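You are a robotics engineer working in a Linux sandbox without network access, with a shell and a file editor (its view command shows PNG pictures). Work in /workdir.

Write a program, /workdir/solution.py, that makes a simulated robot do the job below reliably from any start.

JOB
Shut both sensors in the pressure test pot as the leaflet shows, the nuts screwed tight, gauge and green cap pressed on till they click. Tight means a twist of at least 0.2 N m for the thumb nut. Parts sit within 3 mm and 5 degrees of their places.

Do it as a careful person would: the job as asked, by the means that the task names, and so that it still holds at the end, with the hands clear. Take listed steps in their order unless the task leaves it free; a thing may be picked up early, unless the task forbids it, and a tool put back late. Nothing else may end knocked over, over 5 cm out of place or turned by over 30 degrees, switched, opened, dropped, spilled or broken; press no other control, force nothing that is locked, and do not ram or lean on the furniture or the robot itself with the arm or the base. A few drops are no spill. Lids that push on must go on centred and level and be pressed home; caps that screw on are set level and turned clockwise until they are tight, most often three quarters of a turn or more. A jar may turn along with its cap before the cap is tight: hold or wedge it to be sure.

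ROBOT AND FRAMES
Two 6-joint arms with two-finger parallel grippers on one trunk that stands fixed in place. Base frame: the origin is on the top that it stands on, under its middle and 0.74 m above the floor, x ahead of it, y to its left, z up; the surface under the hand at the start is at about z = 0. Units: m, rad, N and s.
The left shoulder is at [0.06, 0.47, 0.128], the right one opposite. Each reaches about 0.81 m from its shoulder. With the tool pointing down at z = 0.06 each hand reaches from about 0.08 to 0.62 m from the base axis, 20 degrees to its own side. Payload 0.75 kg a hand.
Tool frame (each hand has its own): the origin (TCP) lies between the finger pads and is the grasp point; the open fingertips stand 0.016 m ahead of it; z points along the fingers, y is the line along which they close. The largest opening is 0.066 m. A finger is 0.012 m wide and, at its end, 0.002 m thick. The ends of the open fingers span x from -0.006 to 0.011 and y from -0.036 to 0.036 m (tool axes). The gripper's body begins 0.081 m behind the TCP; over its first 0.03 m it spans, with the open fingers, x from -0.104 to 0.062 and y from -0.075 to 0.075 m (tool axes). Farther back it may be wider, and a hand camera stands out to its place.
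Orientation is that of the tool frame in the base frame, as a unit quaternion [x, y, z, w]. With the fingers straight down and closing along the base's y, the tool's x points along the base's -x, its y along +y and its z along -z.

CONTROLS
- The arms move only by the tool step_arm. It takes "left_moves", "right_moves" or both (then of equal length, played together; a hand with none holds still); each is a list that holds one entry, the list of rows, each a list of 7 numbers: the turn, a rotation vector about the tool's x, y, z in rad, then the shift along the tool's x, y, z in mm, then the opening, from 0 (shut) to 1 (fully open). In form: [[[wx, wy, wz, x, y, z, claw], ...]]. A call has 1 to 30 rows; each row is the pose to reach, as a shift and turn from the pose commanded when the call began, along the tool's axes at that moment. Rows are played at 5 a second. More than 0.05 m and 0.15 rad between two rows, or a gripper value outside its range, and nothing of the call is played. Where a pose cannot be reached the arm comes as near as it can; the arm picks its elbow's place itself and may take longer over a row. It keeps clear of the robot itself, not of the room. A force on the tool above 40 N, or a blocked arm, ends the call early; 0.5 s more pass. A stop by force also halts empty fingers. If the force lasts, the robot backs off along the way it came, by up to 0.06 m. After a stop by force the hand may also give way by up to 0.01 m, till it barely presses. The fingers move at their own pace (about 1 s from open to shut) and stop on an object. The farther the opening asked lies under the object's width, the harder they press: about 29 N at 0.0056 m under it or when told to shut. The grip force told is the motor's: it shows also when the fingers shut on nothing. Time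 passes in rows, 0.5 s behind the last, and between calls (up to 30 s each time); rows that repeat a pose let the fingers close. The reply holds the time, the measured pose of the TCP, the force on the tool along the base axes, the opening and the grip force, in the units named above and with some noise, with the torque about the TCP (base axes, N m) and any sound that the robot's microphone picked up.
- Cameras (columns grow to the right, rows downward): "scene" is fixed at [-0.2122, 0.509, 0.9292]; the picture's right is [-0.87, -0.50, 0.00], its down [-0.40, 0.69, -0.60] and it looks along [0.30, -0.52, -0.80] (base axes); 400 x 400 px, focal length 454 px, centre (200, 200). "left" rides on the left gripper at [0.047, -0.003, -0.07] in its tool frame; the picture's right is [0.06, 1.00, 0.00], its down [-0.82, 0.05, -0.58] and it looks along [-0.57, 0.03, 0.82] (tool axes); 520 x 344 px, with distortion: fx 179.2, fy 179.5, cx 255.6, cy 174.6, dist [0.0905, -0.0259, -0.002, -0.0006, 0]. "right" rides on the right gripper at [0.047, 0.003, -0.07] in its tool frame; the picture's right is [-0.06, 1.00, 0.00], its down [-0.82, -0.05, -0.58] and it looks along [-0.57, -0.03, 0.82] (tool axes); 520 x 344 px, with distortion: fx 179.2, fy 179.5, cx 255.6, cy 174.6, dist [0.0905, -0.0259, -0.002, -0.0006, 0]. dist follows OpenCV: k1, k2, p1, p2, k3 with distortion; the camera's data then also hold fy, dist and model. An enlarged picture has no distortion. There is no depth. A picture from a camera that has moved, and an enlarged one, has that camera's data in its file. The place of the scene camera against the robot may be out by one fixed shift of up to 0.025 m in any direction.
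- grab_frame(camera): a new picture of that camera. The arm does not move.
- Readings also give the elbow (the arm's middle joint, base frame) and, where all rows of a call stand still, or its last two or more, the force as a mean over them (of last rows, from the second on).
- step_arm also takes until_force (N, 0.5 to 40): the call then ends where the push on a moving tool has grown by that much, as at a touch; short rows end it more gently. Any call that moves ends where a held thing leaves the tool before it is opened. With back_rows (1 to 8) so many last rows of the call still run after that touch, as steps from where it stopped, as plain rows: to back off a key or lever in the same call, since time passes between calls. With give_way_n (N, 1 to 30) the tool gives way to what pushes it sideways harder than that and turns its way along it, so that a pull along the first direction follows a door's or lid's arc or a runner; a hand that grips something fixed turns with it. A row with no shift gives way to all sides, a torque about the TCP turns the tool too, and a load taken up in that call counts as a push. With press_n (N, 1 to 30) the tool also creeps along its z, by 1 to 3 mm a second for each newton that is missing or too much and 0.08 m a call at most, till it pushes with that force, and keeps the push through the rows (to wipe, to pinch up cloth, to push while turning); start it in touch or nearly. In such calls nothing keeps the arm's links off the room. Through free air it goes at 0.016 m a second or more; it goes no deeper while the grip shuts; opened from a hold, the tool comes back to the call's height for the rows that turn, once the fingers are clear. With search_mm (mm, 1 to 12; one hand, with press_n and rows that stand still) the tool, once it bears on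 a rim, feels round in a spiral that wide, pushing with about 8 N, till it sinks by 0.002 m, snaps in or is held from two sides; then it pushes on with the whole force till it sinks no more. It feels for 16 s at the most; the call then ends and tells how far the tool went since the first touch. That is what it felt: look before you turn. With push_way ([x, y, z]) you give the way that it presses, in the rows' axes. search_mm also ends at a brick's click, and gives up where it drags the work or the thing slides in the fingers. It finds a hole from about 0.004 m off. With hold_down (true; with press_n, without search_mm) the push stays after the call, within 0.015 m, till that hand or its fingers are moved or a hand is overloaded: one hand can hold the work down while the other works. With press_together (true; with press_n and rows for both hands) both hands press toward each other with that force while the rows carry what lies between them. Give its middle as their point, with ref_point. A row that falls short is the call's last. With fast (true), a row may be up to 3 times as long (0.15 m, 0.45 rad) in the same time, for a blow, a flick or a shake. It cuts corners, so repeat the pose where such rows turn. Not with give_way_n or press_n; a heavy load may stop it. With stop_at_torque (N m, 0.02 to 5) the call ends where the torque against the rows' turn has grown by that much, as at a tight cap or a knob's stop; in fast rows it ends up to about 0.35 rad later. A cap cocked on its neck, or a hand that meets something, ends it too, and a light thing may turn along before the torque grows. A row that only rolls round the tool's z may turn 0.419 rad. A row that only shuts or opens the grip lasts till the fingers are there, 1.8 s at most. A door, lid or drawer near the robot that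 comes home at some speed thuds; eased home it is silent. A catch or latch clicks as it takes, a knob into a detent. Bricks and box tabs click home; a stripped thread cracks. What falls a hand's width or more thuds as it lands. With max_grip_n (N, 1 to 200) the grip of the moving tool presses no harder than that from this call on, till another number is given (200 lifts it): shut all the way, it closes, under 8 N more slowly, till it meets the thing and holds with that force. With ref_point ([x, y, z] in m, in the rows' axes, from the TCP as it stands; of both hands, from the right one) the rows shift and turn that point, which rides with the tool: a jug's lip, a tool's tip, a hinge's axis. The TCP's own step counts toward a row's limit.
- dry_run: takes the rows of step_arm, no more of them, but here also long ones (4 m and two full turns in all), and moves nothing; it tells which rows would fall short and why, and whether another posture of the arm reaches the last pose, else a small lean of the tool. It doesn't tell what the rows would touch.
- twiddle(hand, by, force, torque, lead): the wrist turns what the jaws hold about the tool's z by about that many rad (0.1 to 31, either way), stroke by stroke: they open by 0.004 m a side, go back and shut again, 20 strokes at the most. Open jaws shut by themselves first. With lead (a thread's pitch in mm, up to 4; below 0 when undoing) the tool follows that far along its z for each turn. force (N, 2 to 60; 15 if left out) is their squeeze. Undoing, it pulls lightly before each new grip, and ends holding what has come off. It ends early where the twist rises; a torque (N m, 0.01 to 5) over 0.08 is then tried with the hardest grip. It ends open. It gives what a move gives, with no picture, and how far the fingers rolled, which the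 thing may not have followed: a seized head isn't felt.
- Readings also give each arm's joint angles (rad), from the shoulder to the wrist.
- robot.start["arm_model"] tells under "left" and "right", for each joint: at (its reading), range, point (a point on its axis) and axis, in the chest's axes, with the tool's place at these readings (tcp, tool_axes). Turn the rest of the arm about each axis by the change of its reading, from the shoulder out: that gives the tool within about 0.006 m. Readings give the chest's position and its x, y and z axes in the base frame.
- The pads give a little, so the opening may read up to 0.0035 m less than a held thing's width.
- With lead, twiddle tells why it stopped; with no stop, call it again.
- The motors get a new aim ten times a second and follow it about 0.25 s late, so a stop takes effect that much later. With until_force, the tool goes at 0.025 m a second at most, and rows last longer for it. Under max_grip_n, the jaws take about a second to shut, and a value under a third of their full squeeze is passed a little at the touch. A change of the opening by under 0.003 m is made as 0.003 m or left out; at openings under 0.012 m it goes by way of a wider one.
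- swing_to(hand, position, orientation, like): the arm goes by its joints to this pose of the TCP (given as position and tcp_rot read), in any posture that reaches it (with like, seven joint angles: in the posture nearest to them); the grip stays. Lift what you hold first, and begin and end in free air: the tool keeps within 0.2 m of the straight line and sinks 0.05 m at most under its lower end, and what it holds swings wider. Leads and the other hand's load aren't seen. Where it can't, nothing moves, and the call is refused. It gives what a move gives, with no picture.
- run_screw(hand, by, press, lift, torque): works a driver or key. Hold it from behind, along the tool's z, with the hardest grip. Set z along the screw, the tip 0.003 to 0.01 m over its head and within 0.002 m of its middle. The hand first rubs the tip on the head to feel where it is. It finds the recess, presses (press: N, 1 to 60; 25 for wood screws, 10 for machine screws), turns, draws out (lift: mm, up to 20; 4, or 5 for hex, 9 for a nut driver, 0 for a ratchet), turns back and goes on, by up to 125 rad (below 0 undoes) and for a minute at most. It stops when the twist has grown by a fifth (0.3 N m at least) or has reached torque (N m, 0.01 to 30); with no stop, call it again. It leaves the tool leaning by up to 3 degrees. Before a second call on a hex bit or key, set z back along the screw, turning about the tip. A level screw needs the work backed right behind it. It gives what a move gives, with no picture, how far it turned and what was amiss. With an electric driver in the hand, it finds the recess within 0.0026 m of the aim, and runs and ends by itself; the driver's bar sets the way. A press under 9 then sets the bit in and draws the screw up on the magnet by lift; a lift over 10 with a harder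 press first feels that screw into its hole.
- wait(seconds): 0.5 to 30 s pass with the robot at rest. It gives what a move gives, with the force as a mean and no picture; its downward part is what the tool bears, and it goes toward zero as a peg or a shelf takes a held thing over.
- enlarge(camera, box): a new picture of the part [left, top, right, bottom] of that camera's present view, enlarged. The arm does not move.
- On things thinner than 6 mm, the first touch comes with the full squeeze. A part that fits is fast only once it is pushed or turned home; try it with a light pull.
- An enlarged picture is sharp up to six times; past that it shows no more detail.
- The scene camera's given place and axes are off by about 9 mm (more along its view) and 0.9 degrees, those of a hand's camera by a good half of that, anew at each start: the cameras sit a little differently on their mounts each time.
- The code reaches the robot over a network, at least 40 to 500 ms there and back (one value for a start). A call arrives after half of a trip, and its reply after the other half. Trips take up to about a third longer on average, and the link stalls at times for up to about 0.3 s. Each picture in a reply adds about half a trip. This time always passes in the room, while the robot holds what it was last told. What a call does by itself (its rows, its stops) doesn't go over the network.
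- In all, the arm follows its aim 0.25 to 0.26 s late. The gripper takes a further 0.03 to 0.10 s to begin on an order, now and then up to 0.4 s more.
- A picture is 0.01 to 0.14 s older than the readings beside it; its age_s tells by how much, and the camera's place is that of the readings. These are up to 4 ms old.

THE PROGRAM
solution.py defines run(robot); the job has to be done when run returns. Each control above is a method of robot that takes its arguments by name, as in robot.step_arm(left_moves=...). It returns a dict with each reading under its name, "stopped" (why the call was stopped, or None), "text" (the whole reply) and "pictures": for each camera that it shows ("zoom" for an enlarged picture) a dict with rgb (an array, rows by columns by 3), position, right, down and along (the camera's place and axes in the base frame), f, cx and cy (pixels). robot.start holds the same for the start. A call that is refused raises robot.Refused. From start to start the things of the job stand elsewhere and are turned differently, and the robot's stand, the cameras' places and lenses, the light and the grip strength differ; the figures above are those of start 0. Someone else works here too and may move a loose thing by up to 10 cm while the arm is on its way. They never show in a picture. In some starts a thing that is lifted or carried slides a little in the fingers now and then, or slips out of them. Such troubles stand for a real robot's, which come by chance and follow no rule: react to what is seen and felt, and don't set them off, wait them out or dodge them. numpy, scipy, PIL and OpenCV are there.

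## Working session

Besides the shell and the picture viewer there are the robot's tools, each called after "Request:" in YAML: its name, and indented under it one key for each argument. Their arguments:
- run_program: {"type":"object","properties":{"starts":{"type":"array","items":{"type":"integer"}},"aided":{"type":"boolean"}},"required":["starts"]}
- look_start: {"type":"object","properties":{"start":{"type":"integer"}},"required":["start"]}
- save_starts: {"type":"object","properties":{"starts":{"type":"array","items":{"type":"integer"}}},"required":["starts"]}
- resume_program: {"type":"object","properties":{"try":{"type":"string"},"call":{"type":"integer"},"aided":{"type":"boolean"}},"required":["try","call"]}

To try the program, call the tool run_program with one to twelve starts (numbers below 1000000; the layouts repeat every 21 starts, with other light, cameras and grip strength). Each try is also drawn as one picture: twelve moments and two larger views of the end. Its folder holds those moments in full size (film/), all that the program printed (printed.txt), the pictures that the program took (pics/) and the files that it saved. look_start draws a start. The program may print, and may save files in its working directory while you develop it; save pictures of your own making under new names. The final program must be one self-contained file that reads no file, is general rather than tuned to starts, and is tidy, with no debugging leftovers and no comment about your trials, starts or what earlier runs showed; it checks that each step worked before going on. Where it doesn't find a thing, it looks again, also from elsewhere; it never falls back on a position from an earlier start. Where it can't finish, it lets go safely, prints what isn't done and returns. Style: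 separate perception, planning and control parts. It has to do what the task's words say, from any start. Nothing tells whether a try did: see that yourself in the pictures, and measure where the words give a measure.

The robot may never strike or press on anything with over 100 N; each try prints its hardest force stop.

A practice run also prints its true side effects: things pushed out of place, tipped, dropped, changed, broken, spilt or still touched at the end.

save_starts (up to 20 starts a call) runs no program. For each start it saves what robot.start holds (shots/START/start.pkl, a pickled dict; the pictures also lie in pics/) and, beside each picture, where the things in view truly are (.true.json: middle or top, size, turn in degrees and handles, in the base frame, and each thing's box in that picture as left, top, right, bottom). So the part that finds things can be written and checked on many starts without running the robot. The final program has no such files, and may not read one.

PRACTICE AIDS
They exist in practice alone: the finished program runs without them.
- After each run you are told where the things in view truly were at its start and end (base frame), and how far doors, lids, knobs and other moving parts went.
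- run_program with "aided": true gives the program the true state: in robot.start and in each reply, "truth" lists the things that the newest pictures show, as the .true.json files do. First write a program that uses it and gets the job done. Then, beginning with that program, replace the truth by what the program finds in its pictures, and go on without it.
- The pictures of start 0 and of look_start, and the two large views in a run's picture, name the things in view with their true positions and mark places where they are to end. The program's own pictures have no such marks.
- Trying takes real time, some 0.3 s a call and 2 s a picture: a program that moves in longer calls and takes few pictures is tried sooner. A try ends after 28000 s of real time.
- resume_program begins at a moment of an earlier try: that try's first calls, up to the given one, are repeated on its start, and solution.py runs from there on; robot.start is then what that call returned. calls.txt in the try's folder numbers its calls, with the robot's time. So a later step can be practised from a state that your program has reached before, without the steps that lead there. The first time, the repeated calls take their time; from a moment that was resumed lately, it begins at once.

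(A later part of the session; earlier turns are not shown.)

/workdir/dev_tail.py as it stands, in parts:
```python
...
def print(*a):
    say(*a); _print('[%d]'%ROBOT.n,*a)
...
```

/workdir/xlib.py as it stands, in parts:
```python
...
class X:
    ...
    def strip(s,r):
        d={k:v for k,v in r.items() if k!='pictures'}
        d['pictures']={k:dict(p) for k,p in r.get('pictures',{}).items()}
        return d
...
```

Request:
run_program:
  starts: [4,12,20,1]
  aided: true

```text
start 4: the program ran to its end; ended at 1832 s after 913 calls; force stops 0; side effects: none; picture: runs/057_start4/film.png
truly, at the start (base frame, m): test pot base middle [0.244, -0.001, 0.065], turned -84.0 degrees; lower seal middle [0.045, 0.173, 0.012], turned -80.0 degrees; sensor cradle middle [0.098, 0.344, 0.01], turned -86.0 degrees; finished sensor middle [0.035, -0.183, 0.038], turned -86.0 degrees; finished sensor middle [0.068, -0.18, 0.038], turned -86.0 degrees; clear barrel middle [0.249, 0.328, 0.045], turned -112.0 degrees; upper seal middle [0.274, 0.183, 0.004], turned -84.0 degrees; pot lid middle [0.207, -0.22, 0.018], turned -89.0 degrees; thumb nut middle [0.209, -0.334, 0.008], turned -97.0 degrees; thumb nut middle [0.283, -0.345, 0.008], turned -101.0 degrees; pressure gauge middle [0.056, -0.257, 0.027], turned -86.0 degrees; safety goggles middle [0.6, 0.54, 0.037], turned -76.0 degrees; box of wood screws middle [0.64, -0.55, 0.026], turned -98.0 degrees; leaflet middle [0.492, -0.08, 0.133], turned -83.0 degrees; sensor holder middle [0.053, -0.211, 0.008], turned -86.0 degrees
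truly, at the end (base frame, m): test pot base middle [0.245, 0.006, 0.065], turned -87.0 degrees; lower seal middle [0.26, 0.007, 0.017], turned -87.0 degrees; sensor cradle middle [0.26, 0.006, 0.036], turned 92.0 degrees; finished sensor middle [0.251, 0.006, 0.067], turned 92.0 degrees; finished sensor middle [0.27, 0.007, 0.067], turned -88.0 degrees; clear barrel middle [0.26, 0.006, 0.065], turned -105.0 degrees; pot lid middle [0.261, 0.007, 0.125], turned -87.0 degrees; thumb nut middle [0.232, -0.049, 0.128], turned 155.0 degrees; thumb nut middle [0.322, 0.01, 0.128], turned 14.0 degrees; thumb nut middle [0.226, 0.059, 0.128], turned -107.0 degrees; pressure gauge middle [0.261, 0.007, 0.153], turned -71.0 degrees; inlet cap middle [0.169, 0.002, 0.031], turned -9.0 degrees; safety goggles middle [0.6, 0.54, 0.037], turned -76.0 degrees; box of wood screws middle [0.64, -0.55, 0.026], turned -98.0 degrees; leaflet middle [0.492, -0.08, 0.133], turned -83.0 degrees; sensor holder middle [0.053, -0.211, 0.008], turned -86.0 degrees
[181] Trouble: the barrel is not where it was
[913] The pot is shut.

start 12: the program ran to its end; ended at 1494 s after 835 calls; force stops 0; side effects: none; picture: runs/057_start12/film.png
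truly, at the start (base frame, m): test pot base middle [0.169, -0.006, 0.065], turned 84.0 degrees; lower seal middle [0.27, -0.204, 0.012], turned 95.0 degrees; sensor cradle middle [0.23, -0.368, 0.01], turned 98.0 degrees; finished sensor middle [0.284, 0.172, 0.038], turned 101.0 degrees; finished sensor middle [0.251, 0.165, 0.038], turned 101.0 degrees; clear barrel middle [0.089, -0.306, 0.045], turned 68.0 degrees; upper seal middle [0.063, -0.183, 0.004], turned 100.0 degrees; pot lid middle [0.099, 0.208, 0.018], turned 103.0 degrees; thumb nut middle [0.129, 0.369, 0.008], turned 74.0 degrees; thumb nut middle [0.082, 0.338, 0.008], turned 100.0 degrees; thumb nut middle [-0.029, 0.258, 0.008], turned 109.0 degrees; pressure gauge middle [0.252, 0.243, 0.027], turned 101.0 degrees; inlet cap middle [0.246, 0.345, 0.007], turned 80.0 degrees; seal rest middle [0.27, -0.204, 0.005], turned 95.0 degrees; sensor holder middle [0.261, 0.198, 0.008], turned 101.0 degrees
truly, at the end (base frame, m): test pot base middle [0.168, -0.001, 0.065], turned 79.0 degrees; lower seal middle [0.153, 0.002, 0.017], turned 90.0 degrees; sensor cradle middle [0.154, 0.002, 0.036], turned -100.0 degrees; finished sensor middle [0.164, 0.0, 0.067], turned 80.0 degrees; finished sensor middle [0.143, 0.005, 0.067], turned 80.0 degrees; clear barrel middle [0.154, 0.002, 0.065], turned 105.0 degrees; pot lid middle [0.154, 0.001, 0.125], turned 79.0 degrees; thumb nut middle [0.194, 0.049, 0.128], turned 81.0 degrees; thumb nut middle [0.174, -0.056, 0.128], turned 145.0 degrees; thumb nut middle [0.093, 0.013, 0.128], turned 40.0 degrees; pressure gauge middle [0.154, 0.001, 0.153], turned 101.0 degrees; inlet cap middle [0.243, -0.015, 0.031], turned 77.0 degrees; seal rest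 middle [0.27, -0.204, 0.005], turned 95.0 degrees; sensor holder middle [0.261, 0.2, 0.008], turned 101.0 degrees
[208] Trouble: the lid is not where it was
[835] The pot is shut.

start 20: the program ran to its end; ended at 1687 s after 854 calls; force stops 0; side effects: none; picture: runs/057_start20/film.png
truly, at the start (base frame, m): test pot base middle [0.212, 0.02, 0.065], turned -96.0 degrees; lower seal middle [0.061, 0.201, 0.012], turned -109.0 degrees; sensor cradle middle [0.015, 0.337, 0.01], turned -73.0 degrees; finished sensor middle [0.03, -0.185, 0.038], turned -83.0 degrees; finished sensor middle [0.064, -0.181, 0.038], turned -83.0 degrees; clear barrel middle [0.234, 0.362, 0.045], turned -80.0 degrees; upper seal middle [0.285, 0.193, 0.004], turned -111.0 degrees; pot lid middle [0.299, -0.188, 0.018], turned -77.0 degrees; thumb nut middle [0.152, -0.264, 0.008], turned -108.0 degrees; thumb nut middle [0.19, -0.349, 0.008], turned -111.0 degrees; thumb nut middle [0.24, -0.357, 0.008], turned -56.0 degrees; pressure gauge middle [0.056, -0.259, 0.027], turned -83.0 degrees; inlet cap middle [0.173, -0.308, 0.007], turned -100.0 degrees; leaflet middle [0.548, 0.011, 0.133], turned -100.0 degrees; seal rest middle [0.061, 0.201, 0.005], turned -109.0 degrees; sensor holder middle [0.051, -0.213, 0.008], turned -83.0 degrees
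truly, at the end (base frame, m): test pot base middle [0.212, 0.02, 0.065], turned -96.0 degrees; lower seal middle [0.227, 0.019, 0.017], turned -97.0 degrees; sensor cradle middle [0.227, 0.018, 0.036], turned -95.0 degrees; finished sensor middle [0.217, 0.02, 0.067], turned -95.0 degrees; finished sensor middle [0.236, 0.017, 0.067], turned -94.0 degrees; clear barrel middle [0.226, 0.019, 0.065], turned -83.0 degrees; upper seal middle [0.226, 0.019, 0.109], turned -113.0 degrees; pot lid middle [0.227, 0.019, 0.125], turned -96.0 degrees; thumb nut middle [0.191, -0.032, 0.128], turned -99.0 degrees; thumb nut middle [0.201, 0.075, 0.128], turned 76.0 degrees; thumb nut middle [0.289, 0.012, 0.128], turned -164.0 degrees; pressure gauge middle [0.227, 0.019, 0.153], turned -61.0 degrees; inlet cap middle [0.136, 0.028, 0.031], turned -42.0 degrees; leaflet middle [0.548, 0.011, 0.133], turned -100.0 degrees; seal rest middle [0.06, 0.201, 0.005], turned -107.0 degrees; sensor holder middle [0.051, -0.213, 0.008], turned -83.0 degrees
[437] Trouble: the nut 3 is not where it was
[854] The pot is shut.

start 1: the program ran to its end; ended at 1559 s after 878 calls; force stops 0; side effects: none; picture: runs/057_start1/film.png
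truly, at the start (base frame, m): test pot base middle [0.245, 0.006, 0.065], turned -83.0 degrees; lower seal middle [0.053, 0.201, 0.012], turned -75.0 degrees; sensor cradle middle [0.075, 0.338, 0.01], turned -101.0 degrees; finished sensor middle [0.042, -0.1, 0.038], turned -93.0 degrees; finished sensor middle [0.076, -0.101, 0.038], turned -93.0 degrees; clear barrel middle [0.21, 0.342, 0.045], turned -108.0 degrees; upper seal middle [0.263, 0.182, 0.004], turned -71.0 degrees; pot lid middle [0.204, -0.187, 0.018], turned -97.0 degrees; thumb nut middle [0.137, -0.305, 0.008], turned -90.0 degrees; thumb nut middle [0.318, -0.346, 0.008], turned -89.0 degrees; thumb nut middle [0.362, -0.225, 0.008], turned -57.0 degrees; pressure gauge middle [0.056, -0.177, 0.027], turned -93.0 degrees; inlet cap middle [0.19, -0.373, 0.007], turned -116.0 degrees; leaflet middle [0.524, 0.061, 0.133], turned -105.0 degrees; sensor holder middle [0.058, -0.131, 0.008], turned -93.0 degrees; seal rest middle [0.053, 0.201, 0.005], turned -75.0 degrees
truly, at the end (base frame, m): test pot base middle [0.249, 0.013, 0.065], turned -88.0 degrees; lower seal middle [0.264, 0.014, 0.017], turned -83.0 degrees; sensor cradle middle [0.263, 0.013, 0.036], turned 92.0 degrees; finished sensor middle [0.253, 0.013, 0.067], turned 92.0 degrees; finished sensor middle [0.273, 0.014, 0.067], turned -88.0 degrees; clear barrel middle [0.263, 0.014, 0.065], turned -109.0 degrees; upper seal middle [0.263, 0.014, 0.109], turned -84.0 degrees; pot lid middle [0.263, 0.014, 0.125], turned -88.0 degrees; thumb nut middle [0.326, 0.016, 0.128], turned 23.0 degrees; thumb nut middle [0.231, 0.066, 0.128], turned -146.0 degrees; thumb nut middle [0.235, -0.041, 0.128], turned -138.0 degrees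; pressure gauge middle [0.263, 0.014, 0.153], turned -75.0 degrees; inlet cap middle [0.173, 0.011, 0.031], turned -24.0 degrees; leaflet middle [0.524, 0.061, 0.133], turned -105.0 degrees; sensor holder middle [0.058, -0.131, 0.008], turned -92.0 degrees; seal rest middle [0.056, 0.205, 0.005], turned -75.0 degrees
[878] The pot is shut.
```

```bash
cd /workdir; for s in 4 12; do echo == $s; sed -n '/===== tighten nut 1/,$p' runs/057_start$s/log.txt | grep 'PROBE\|YAWS\|stroke' | cut -c1-150 | sed 's/^\[[0-9|s]*\] //; s/ low -2.7//; s/pot .*//'; done
```

```text
== 4
stroke nut 1 left by 2.70 turned 2.69 w 22.2 Tz 0.06  gap 0.63 
YAWS nut 1 {'nut 1': -32.0, 'nut 2': -155.0, 'nut 3': 126.0, 'base': -83.0, 'lid': -83.0}
stroke nut 1 left by 2.70 turned 2.69 w 22.7 Tz 0.06  gap 0.26 
YAWS nut 1 {'nut 1': -180.0, 'nut 2': -155.0, 'nut 3': 125.0, 'base': -83.0, 'lid': -83.0}
stroke nut 1 left by 2.70 turned 2.68 w 22.7 Tz 0.09  gap -0.07 
YAWS nut 1 {'nut 1': 37.0, 'nut 2': -157.0, 'nut 3': 123.0, 'base': -86.0, 'lid': -86.0}
stroke nut 1 left by 2.70 turned 1.04 w 22.2 Tz -0.05 stop gap -0.09 
YAWS nut 1 {'nut 1': 15.0, 'nut 2': -158.0, 'nut 3': 123.0, 'base': -86.0, 'lid': -86.0}
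stroke nut 2 left by 2.70 turned 2.69 w 22.2 Tz 0.12  gap 0.33 
YAWS nut 2 {'nut 1': 14.0, 'nut 2': 48.0, 'nut 3': 123.0, 'base': -87.0, 'lid': -87.0}
stroke nut 2 left by 2.70 turned 2.67 w 22.2 Tz 0.3  gap -0.02 
YAWS nut 2 {'nut 1': 14.0, 'nut 2': -85.0, 'nut 3': 123.0, 'base': -87.0, 'lid': -87.0}
stroke nut 2 left by 2.70 turned 0.58 w 22.2 Tz -0.25 stop gap -0.05 
YAWS nut 2 {'nut 1': 14.0, 'nut 2': -102.0, 'nut 3': 123.0, 'base': -87.0, 'lid': -87.0}
stroke nut 3 right by 2.70 turned 2.69 w 23.7 Tz 0.04  gap 0.52 
YAWS nut 3 {'nut 1': 14.0, 'nut 2': -102.0, 'nut 3': -31.0, 'base': -87.0, 'lid': -87.0}
stroke nut 3 right by 2.70 turned 2.68 w 22.1 Tz 0.27  gap 0.12 
YAWS nut 3 {'nut 1': 15.0, 'nut 2': -102.0, 'nut 3': 179.0, 'base': -87.0, 'lid': -87.0}
stroke nut 3 right by 2.70 turned 0.58 w 22.2 Tz -0.3 stop gap 0.08 
YAWS nut 3 {'nut 1': 15.0, 'nut 2': -102.0, 'nut 3': 164.0, 'base': -87.0, 'lid': -87.0}
stroke nut 1 left by 2.70 turned 0.31 w 22.4 Tz -0.06 stop gap 0.07 
YAWS nut 1 {'nut 1': 15.0, 'nut 2': -101.0, 'nut 3': 165.0, 'base': -86.0, 'lid': -86.0}
stroke nut 2 left by 2.70 turned 0.72 w 22.2 Tz -0.07 stop gap 0.05 
YAWS nut 2 {'nut 1': 14.0, 'nut 2': -108.0, 'nut 3': 164.0, 'base': -87.0, 'lid': -87.0}
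stroke nut 3 right by 2.70 turned 0.16 w 23.2 Tz -0.07 stop gap 0.12 
YAWS nut 3 {'nut 1': 14.0, 'nut 2': -108.0, 'nut 3': 156.0, 'base': -87.0, 'lid': -87.0}
PROBE before nut 1 {'nut 1': 14.0, 'nut 2': -108.0, 'nut 3': 156.0, 'base': -87.0, 'lid': -87.0}
PROBE gripped nut 1 {'nut 1': 14.0, 'nut 2': -108.0, 'nut 3': 156.0, 'base': -87.0, 'lid': -87.0} Tz 0.14
PROBE nut 1 cmd 0.025 got 0.000 Tz 0.36 w 22.2 14.0 -87.0
PROBE nut 1 cmd 0.050 got 0.014 Tz 0.60 w 22.4 14.0 -87.0
PROBE before nut 2 {'nut 1': 14.0, 'nut 2': -108.0, 'nut 3': 156.0, 'base': -87.0, 'lid': -87.0}
PROBE gripped nut 2 {'nut 1': 14.0, 'nut 2': -108.0, 'nut 3': 156.0, 'base': -87.0, 'lid': -87.0} Tz 0.03
PROBE nut 2 cmd 0.025 got 0.009 Tz 0.23 w 23.8 -108.0 -87.0
PROBE nut 2 cmd 0.050 got 0.031 Tz 0.17 w 23.8 -108.0 -87.0
PROBE nut 2 cmd 0.075 got 0.062 Tz 0.16 w 23.8 -108.0 -87.0
PROBE nut 2 cmd 0.100 got 0.088 Tz 0.14 w 23.7 -108.0 -87.0
PROBE nut 2 cmd 0.125 got 0.116 Tz 0.10 w 23.7 -108.0 -87.0
PROBE nut 2 cmd 0.150 got 0.138 Tz 0.11 w 23.7 -108.0 -87.0
PROBE nut 2 cmd 0.175 got 0.173 Tz 0.06 w 23.5 -108.0 -87.0
PROBE nut 2 cmd 0.200 got 0.189 Tz 0.08 w 23.4 -108.0 -87.0
PROBE nut 2 cmd 0.225 got 0.222 Tz 0.02 w 23.2 -108.0 -87.0
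PROBE nut 2 cmd 0.250 got 0.247 Tz 0.02 w 23.0 -108.0 -87.0
PROBE nut 2 cmd 0.275 got 0.271 Tz 0.02 w 22.9 -108.0 -87.0
PROBE nut 2 cmd 0.300 got 0.302 Tz -0.06 w 22.7 -108.0 -87.0
PROBE nut 2 cmd 0.325 got 0.318 Tz 0.02 w 22.2 -107.0 -87.0
PROBE nut 2 cmd 0.350 got 0.339 Tz 0.13 w 22.2 -108.0 -87.0
PROBE before nut 3 {'nut 1': 14.0, 'nut 2': -108.0, 'nut 3': 156.0, 'base': -87.0, 'lid': -87.0}
PROBE gripped nut 3 {'nut 1': 14.0, 'nut 2': -108.0, 'nut 3': 156.0, 'base': -87.0, 'lid': -87.0} Tz 0.02
PROBE nut 3 cmd 0.025 got 0.007 Tz 0.26 w 23.8 156.0 -87.0
PROBE nut 3 cmd 0.050 got 0.028 Tz 0.23 w 23.8 155.0 -87.0
PROBE nut 3 cmd 0.075 got 0.056 Tz 0.24 w 23.8 155.0 -87.0
PROBE nut 3 cmd 0.100 got 0.081 Tz 0.20 w 23.8 155.0 -87.0
PROBE nut 3 cmd 0.125 got 0.110 Tz 0.20 w 23.8 154.0 -87.0
PROBE nut 3 cmd 0.150 got 0.137 Tz 0.16 w 23.8 154.0 -87.0
PROBE nut 3 cmd 0.175 got 0.163 Tz 0.16 w 23.7 154.0 -87.0
PROBE nut 3 cmd 0.200 got 0.202 Tz -0.07 w 23.4 154.0 -87.0
PROBE nut 3 cmd 0.225 got 0.213 Tz 0.03 w 23.4 154.0 -87.0
PROBE nut 3 cmd 0.250 got 0.240 Tz 0.12 w 23.2 154.0 -87.0
PROBE nut 3 cmd 0.275 got 0.266 Tz 0.10 w 23.0 154.0 -87.0
PROBE nut 3 cmd 0.300 got 0.287 Tz 0.08 w 22.9 154.0 -87.0
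PROBE nut 3 cmd 0.325 got 0.317 Tz 0.07 w 22.7 154.0 -87.0
PROBE nut 3 cmd 0.350 got 0.340 Tz 0.05 w 22.6 154.0 -87.0
== 12
stroke nut 1 left by 2.70 turned 2.70 w 23.8 Tz 0.06  gap 0.52 
YAWS nut 1 {'nut 1': -89.0, 'nut 2': -114.0, 'nut 3': -46.0, 'base': 80.0, 'lid': 80.0}
stroke nut 1 left by 2.70 turned 2.69 w 22.1 Tz 0.05  gap 0.17 
YAWS nut 1 {'nut 1': 117.0, 'nut 2': -114.0, 'nut 3': -46.0, 'base': 80.0, 'lid': 80.0}
stroke nut 1 left by 2.70 turned 1.72 w 22.2 Tz -0.11 stop gap -0.03 
YAWS nut 1 {'nut 1': 42.0, 'nut 2': -114.0, 'nut 3': -46.0, 'base': 80.0, 'lid': 80.0}
stroke nut 2 right by 2.70 turned 1.70 w 22.3 Tz -0.15 stop gap 0.07 
YAWS nut 2 {'nut 1': 42.0, 'nut 2': 158.0, 'nut 3': -46.0, 'base': 80.0, 'lid': 80.0}
stroke nut 3 left by 2.70 turned 2.69 w 23.7 Tz 0.03  gap 0.45 
YAWS nut 3 {'nut 1': 43.0, 'nut 2': 158.0, 'nut 3': 160.0, 'base': 80.0, 'lid': 80.0}
stroke nut 3 left by 2.70 turned 1.13 w 22.3 Tz -0.1 stop gap 0.23 
YAWS nut 3 {'nut 1': 43.0, 'nut 2': 158.0, 'nut 3': 91.0, 'base': 80.0, 'lid': 80.0}
stroke nut 1 left by 2.70 turned 0.14 w 22.3 Tz -0.09 stop gap 0.04 
YAWS nut 1 {'nut 1': 42.0, 'nut 2': 157.0, 'nut 3': 91.0, 'base': 80.0, 'lid': 80.0}
stroke nut 2 right by 2.70 turned 0.25 w 22.2 Tz -0.3 stop gap 0.02 
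YAWS nut 2 {'nut 1': 42.0, 'nut 2': 148.0, 'nut 3': 91.0, 'base': 80.0, 'lid': 80.0}
stroke nut 3 left by 2.70 turned 0.44 w 22.3 Tz -0.09 stop gap 0.24 
YAWS nut 3 {'nut 1': 42.0, 'nut 2': 148.0, 'nut 3': 87.0, 'base': 80.0, 'lid': 80.0}
PROBE before nut 1 {'nut 1': 42.0, 'nut 2': 148.0, 'nut 3': 87.0, 'base': 80.0, 'lid': 80.0}
PROBE gripped nut 1 {'nut 1': 42.0, 'nut 2': 148.0, 'nut 3': 87.0, 'base': 80.0, 'lid': 80.0} Tz 0.01
PROBE nut 1 cmd 0.025 got 0.002 Tz 0.25 w 23.6 42.0 80.0
PROBE nut 1 cmd 0.050 got 0.024 Tz 0.33 w 23.6 42.0 80.0
PROBE nut 1 cmd 0.075 got 0.047 Tz 0.32 w 23.6 41.0 80.0
PROBE nut 1 cmd 0.100 got 0.073 Tz 0.30 w 23.7 41.0 80.0
PROBE nut 1 cmd 0.125 got 0.101 Tz 0.27 w 23.7 41.0 80.0
PROBE nut 1 cmd 0.150 got 0.127 Tz 0.26 w 23.8 40.0 80.0
PROBE nut 1 cmd 0.175 got 0.156 Tz 0.27 w 23.8 40.0 80.0
PROBE nut 1 cmd 0.200 got 0.185 Tz 0.22 w 23.8 40.0 80.0
PROBE nut 1 cmd 0.225 got 0.205 Tz 0.23 w 23.8 40.0 80.0
PROBE nut 1 cmd 0.250 got 0.233 Tz 0.18 w 23.8 40.0 80.0
PROBE nut 1 cmd 0.275 got 0.254 Tz 0.14 w 23.8 40.0 80.0
PROBE nut 1 cmd 0.300 got 0.288 Tz 0.16 w 23.8 40.0 80.0
PROBE nut 1 cmd 0.325 got 0.315 Tz 0.15 w 23.7 40.0 80.0
PROBE nut 1 cmd 0.350 got 0.342 Tz 0.11 w 23.7 40.0 80.0
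PROBE before nut 2 {'nut 1': 40.0, 'nut 2': 148.0, 'nut 3': 87.0, 'base': 80.0, 'lid': 80.0}
PROBE gripped nut 2 {'nut 1': 40.0, 'nut 2': 148.0, 'nut 3': 87.0, 'base': 80.0, 'lid': 80.0} Tz -0.02
PROBE nut 2 cmd 0.025 got 0.010 Tz 0.25 w 22.2 148.0 80.0
PROBE nut 2 cmd 0.050 got 0.024 Tz 0.33 w 22.3 147.0 80.0
PROBE nut 2 cmd 0.075 got 0.051 Tz 0.36 w 22.3 147.0 80.0
PROBE nut 2 cmd 0.100 got 0.073 Tz 0.45 w 22.3 146.0 80.0
PROBE nut 2 cmd 0.125 got 0.093 Tz 0.47 w 22.3 145.0 80.0
PROBE before nut 3 {'nut 1': 40.0, 'nut 2': 145.0, 'nut 3': 86.0, 'base': 80.0, 'lid': 80.0}
PROBE gripped nut 3 {'nut 1': 40.0, 'nut 2': 145.0, 'nut 3': 86.0, 'base': 80.0, 'lid': 80.0} Tz -0.06
PROBE nut 3 cmd 0.025 got 0.010 Tz 0.13 w 22.2 86.0 80.0
PROBE nut 3 cmd 0.050 got 0.035 Tz 0.19 w 22.1 86.0 80.0
PROBE nut 3 cmd 0.075 got 0.059 Tz 0.19 w 22.1 86.0 80.0
PROBE nut 3 cmd 0.100 got 0.077 Tz 0.27 w 22.2 86.0 80.0
PROBE nut 3 cmd 0.125 got 0.105 Tz 0.32 w 22.2 85.0 80.0
PROBE nut 3 cmd 0.150 got 0.121 Tz 0.31 w 22.3 85.0 80.0
PROBE nut 3 cmd 0.175 got 0.142 Tz 0.32 w 22.3 84.0 80.0
PROBE nut 3 cmd 0.200 got 0.167 Tz 0.39 w 22.3 84.0 80.0
PROBE nut 3 cmd 0.225 got 0.192 Tz 0.38 w 22.3 83.0 79.0
PROBE nut 3 cmd 0.250 got 0.220 Tz 0.35 w 22.5 83.0 79.0
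PROBE nut 3 cmd 0.275 got 0.246 Tz 0.35 w 22.6 82.0 79.0
PROBE nut 3 cmd 0.300 got 0.270 Tz 0.36 w 22.6 82.0 79.0
PROBE nut 3 cmd 0.325 got 0.295 Tz 0.30 w 22.8 81.0 79.0
PROBE nut 3 cmd 0.350 got 0.324 Tz 0.33 w 22.8 81.0 79.0
```

```bash
cd /workdir && for s in 20 1; do echo == $s; sed -n '/===== tighten nut 1/,$p' runs/057_start$s/log.txt | grep 'PROBE\|YAWS\|stroke' | python3 -c "
import sys,re
for l in sys.stdin:
    l=l.split('] ',1)[1].strip()
    if l.startswith('stroke'): w=l.split(); print('\n',w[2],'turned',w[9],'w',w[11],'Tz',w[13],'stop' if 'stop' in l else '',end=' ')
    elif l.startswith('YAWS'): d=eval(l[11:]); print('yaw',d[l[5:10]]-d['base'],end='')
    elif 'gripped' in l: d=eval(l[20:l.index('}')+1]); print('\nPROBE',l[14:19],d[l[14:19]]-d['base'],l[l.index('Tz'):],end=': ')
    elif 'cmd' in l: w=l.split(); print('%s/%s/%.0f'%(w[8],w[10],float(w[11])-float(w[12])),end=' ')
print()
"; done
```

```text
== 20

 1 turned 2.69 w 23.9 Tz 0.01  yaw 123.0
 1 turned 2.69 w 22.3 Tz 0.11  yaw -31.0
 1 turned 1.00 w 22.3 Tz -0.07 stop yaw -67.0
 2 turned 2.70 w 22.6 Tz 0.02  yaw 56.0
 2 turned 2.69 w 22.0 Tz 0.14  yaw 274.0
 2 turned 1.92 w 22.3 Tz -0.23 stop yaw 184.0
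 3 turned 2.70 w 23.2 Tz 0.03  yaw 157.0
 3 turned 2.68 w 22.3 Tz 0.32  yaw 13.0
 3 turned 0.60 w 22.3 Tz -0.12 stop yaw -2.0
 1 turned 0.20 w 22.3 Tz -0.03 stop yaw -67.0
 2 turned 0.43 w 22.3 Tz -0.22 stop yaw 179.0
 3 turned 0.66 w 22.3 Tz -0.13 stop yaw -3.0
PROBE nut 1 -67.0 Tz 0.07: 0.32/23.2/-67 0.35/23.2/-68 0.35/23.6/-68 0.31/23.6/-68 0.32/23.6/-68 0.35/23.6/-68 0.33/23.9/-68 0.27/23.9/-67 0.20/23.9/-68 0.21/23.9/-68 0.18/23.9/-68 0.16/23.9/-68 0.18/23.9/-68 0.15/23.6/-68 
PROBE nut 2 179.0 Tz -0.12: -0.01/22.3/179 -0.01/22.3/179 0.07/22.3/179 0.12/22.3/179 0.17/22.0/179 0.28/22.0/178 0.25/22.3/178 0.34/22.3/178 0.35/22.3/177 0.37/22.3/176 0.44/22.3/175 0.44/22.3/174 0.40/22.3/173 0.42/22.3/172 
PROBE nut 3 -2.0 Tz -0.04: 0.11/23.6/-2 0.11/23.6/-2 0.08/23.2/-2 0.05/23.2/-2 0.02/23.2/-2 -0.11/22.6/-2 -0.04/22.6/-1 0.00/22.3/-1 0.08/22.3/-1 0.17/22.3/-1 0.23/22.0/-1 0.27/22.0/-2 0.36/22.3/-2 0.37/22.3/-3 
== 1

 1 turned 2.70 w 22.3 Tz 0.05  yaw 45.0
 1 turned 2.70 w 23.9 Tz 0.02  yaw 252.0
 1 turned 2.44 w 22.3 Tz -0.09 stop yaw 111.0
 2 turned 2.69 w 22.4 Tz 0.1  yaw 173.0
 2 turned 2.69 w 22.6 Tz 0.01  yaw 36.0
 2 turned 2.12 w 22.3 Tz -0.06 stop yaw -58.0
 3 turned 2.69 w 23.4 Tz 0.04  yaw 190.0
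 3 turned 2.70 w 22.2 Tz 0.06  yaw 38.0
 3 turned 1.85 w 22.4 Tz -0.11 stop yaw -39.0
 1 turned 0.15 w 22.4 Tz -0.08 stop yaw 111.0
 2 turned 0.63 w 22.4 Tz -0.07 stop yaw -58.0
 3 turned 0.35 w 22.4 Tz -0.09 stop yaw -43.0
PROBE nut 1 112.0 Tz 0.04: 0.33/23.6/112 0.35/23.6/111 0.28/23.6/111 0.25/23.8/111 0.28/23.9/111 0.26/23.9/111 0.22/23.9/111 0.24/23.9/111 0.23/23.9/111 0.17/23.9/111 0.12/23.8/111 0.10/23.8/111 -0.05/23.4/111 0.02/23.3/111 
PROBE nut 2 -57.0 Tz -0.08: -0.05/23.3/-57 0.07/23.2/-57 0.11/23.1/-57 0.08/22.9/-57 0.05/22.7/-57 0.06/22.6/-57 0.05/22.4/-57 0.10/22.3/-58 0.18/22.3/-58 0.20/22.2/-58 0.27/22.2/-58 0.32/22.2/-58 0.42/22.3/-58 0.44/22.4/-58 
PROBE nut 3 -43.0 Tz 0.09: 0.29/22.2/-44 0.32/22.3/-44 0.35/22.3/-45 0.33/22.4/-45 0.35/22.4/-46 0.34/22.6/-46 0.32/22.6/-47 0.35/22.7/-47 0.33/22.7/-48 0.32/22.8/-48 0.29/22.8/-49 0.32/22.9/-49 0.31/22.9/-50 0.31/23.0/-50 
```

```bash
cd /workdir && for f in runs/04[6-9]_start*/log.txt runs/05*_start*/log.txt; do grep -A2 'STOPPED.*held thing' $f | grep 'recover\|STOPPED' | sed "s#^#${f:5:12} #" | sed 's/the held thing left.*//' | cut -c1-150 | paste - - ; done 2>/dev/null | cut -c1-230 | head -40; grep -v 'votes\|CHECKP\|\]    left\|\]    right' runs/055_start8/log.txt | awk '/^\[2[7-9][0-9]|^\[30[0-9]/' | cut -c1-200
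```

```text
047_start32/ [503|983s] STOPPED stopped in row 8 (right hand): 	
049_start24/ [383|758s] STOPPED stopped in row 7 (right hand): 	049_start24/ [385|760s] recover nut 2 believed [ 136.54 -345.38   30.62] right truth [([0.16, -0.337, 0.008], 0), ([0.268, -0.005, 0.129], 0), ([0.288
051_start41/ [138|381s] STOPPED stopped in row 6 (left hand): 	051_start41/ [141|385s] recover cradle believed [  1.07 315.99  30.49] left truth []
051_start43/ [61|148s] STOPPED stopped in row 7 (left hand): 	051_start43/ [64|152s] recover cradle believed [ 84.49 308.28  31.2 ] left truth []
051_start44/ [169|342s] STOPPED stopped in row 7 (left hand): 	051_start44/ [171|344s] recover barrel believed [192.74 306.38  71.37] left truth []
051_start44/ [195|396s] STOPPED stopped in row 6 (left hand): 	051_start44/ [197|398s] recover barrel believed [211.05 388.65  32.53] left truth []
051_start45/ [58|122s] STOPPED stopped in row 13 (left hand): 	
051_start48/ [614|1276s] STOPPED stopped in row 9 (right hand): 	051_start48/ [616|1278s] recover gauge believed [ 51.39 -98.24 110.03] right truth []
051_start52/ [405|804s] STOPPED stopped in row 7 (right hand): 	051_start52/ [407|807s] recover nut 3 believed [ 378.   -212.89   30.25] right truth []
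054_start3/l [446|989s] STOPPED stopped in row 13 (right hand): 	
055_start3/l [450|934s] STOPPED stopped in row 4 (right hand): 	055_start3/l [452|935s] recover lid believed [205.12  -9.86 133.75] right truth [([0.216, -0.007, 0.143], 0)]
055_start3/l [878|1785s] STOPPED stopped in row 8 (right hand): 	055_start3/l [880|1787s] recover gauge believed [  86.14 -144.08   96.14] right truth [([0.062, -0.179, 0.041], 90)]
056_start60/ [93|257s] STOPPED stopped in row 7 (right hand): 	056_start60/ [95|259s] recover cradle believed [139.37   9.54  26.75] right truth []
056_start62/ [680|1309s] STOPPED stopped in row 8 (right hand): 	056_start62/ [682|1311s] recover gauge believed [  75.24 -167.05   89.53] right truth []
056_start66/ [191|409s] STOPPED stopped in row 7 (left hand): 	056_start66/ [193|411s] recover barrel believed [218.14 370.19  32.41] left truth []
056_start66/ [311|661s] STOPPED stopped in row 7 (right hand): 	056_start66/ [313|663s] recover nut 1 believed [ 193.44 -364.43   92.94] right truth []
[271|542s]   peck sensor 1 [-1.11  3.61 12.92] F [-0.9, 1.6, 1.4]
[272|545s]   peck sensor 1 [ 0.18 -1.16  8.36] F [-1.2, 5.8, -3.3]
[274|546s]   look left base:402/0.77/1 sensor 1:45/0.49/1
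[275|546s]   look right base:455/0.70/0 sensor 1:43/0.79/1 !sensor 2:38/0.26/0
[275|546s] inspect sensor 1 [-1.1  -1.05  0.39] tilt 0.09 change [-0.02 -0.08 -0.61 -0.04  0.17 -0.17]
[275|546s] release sensor 1 [-1.1  -1.05  0.39] F [-1.0, 4.4, -3.1]
[278|550s]   look left base:488/0.71/1 sensor 1:50/0.76/1
[279|550s]   look right base:484/0.70/0 sensor 1:52/0.87/2 !sensor 2:38/0.24/0
[279|550s] DONE? sensor 1 [ 0.58 -0.25 -0.55] tilt 0.8 yaw -0.3 truth {'centre': [0.149, -0.004, 0.067], 'yaw': 104.0, 'tilt': 0, 'foot_top_z': [0.033, 0.101]}
[279|550s] ===== put in the sensor 2
[279|550s] pick sensor 2 left at [258.28 181.73  69.86] lean 0 to [163.57  -0.48  33.16]
[283|563s]   look left sensor 2:189/0.62/11
[286|567s]   look left sensor 2:203/0.53/6
[289|572s] Trouble: the fingers missed the sensor 2
[289|572s] recover sensor 2 believed [259.23 184.95   4.39] None truth [([0.295, 0.179, 0.038], 0), ([0.149, -0.004, 0.067], 0)]
[297|584s]   stock left 
[305|607s] identify sensor 2 True 4 lead [291.61 175.79  37.86] at [291.06 175.24  37.26] tilt 0 sil 0.23 130/4/t0 truth [([0.295, 0.179, 0.038], 0), ([0.149, -0.004, 0.067], 0)]
[305|607s] pick sensor 2 left at [290.02 171.85  68.81] lean 0 to [163.24  -0.8   33.18]
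[309|622s]   look left sensor 2:184/0.71/5
```

```bash
cd /workdir && ls && wc -l src/*.py && cat mk.sh
```

```text
calls.py
dd.py
dev.py
dev_head.py
dev_tail.py
e10.py
e11.py
e12.py
e20.py
e21.py
e22.py
e23.py
e6.py
e7.py
e8.py
e9.py
ed.py
hk2.py
hk_sup.py
hk_yaw.py
hook.py
kin_005_start0.pkl
kin_005_start1.pkl
lab.py
m.sh
mk.sh
mont.py
moved.py
o1.txt
o2.txt
old
p1.py
p2.py
p3.py
p4.py
p5.py
p6.py
p7.py
p8.py
pics
rp.py
rr.py
runs
shots
sim.py
slides.py
solution.py
src
start0
t1.py
t10.py
t11.py
t12.py
t13.py
t14.py
t15.py
t16.py
t17.py
t18.py
t19.py
t2.py
t20.py
t21.py
t22.py
t23.py
t24.py
t3.py
t30.py
t31.py
t32.py
t33.py
t34.py
t4.py
t40.py
t41.py
t42.py
t43.py
t44.py
t45.py
t46.py
t47.py
t48.py
t5.py
t50.py
t51.out
t51.py
t52.py
t6.py
t60.py
t61.py
t62.py
t63.py
t64.py
t65.py
t66.py
t67.py
t68.py
t69.py
t7.py
t70.py
t71.py
t72.py
t8.py
t9.py
v
x.py
xlib.py
   314 src/a_geometry.py
   100 src/b_parts.py
   533 src/c_perception.py
   445 src/d_finder.py
   413 src/e_planning.py
   214 src/f_control.py
   576 src/g_job.py
  2595 total
#!/bin/bash
# mk.sh experiment.py : builds solution.py = src + dev harness + experiment
cd /workdir; cat src/*.py dev_head.py dev_tail.py $1 > solution.py; python3 -c "import solution"
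```

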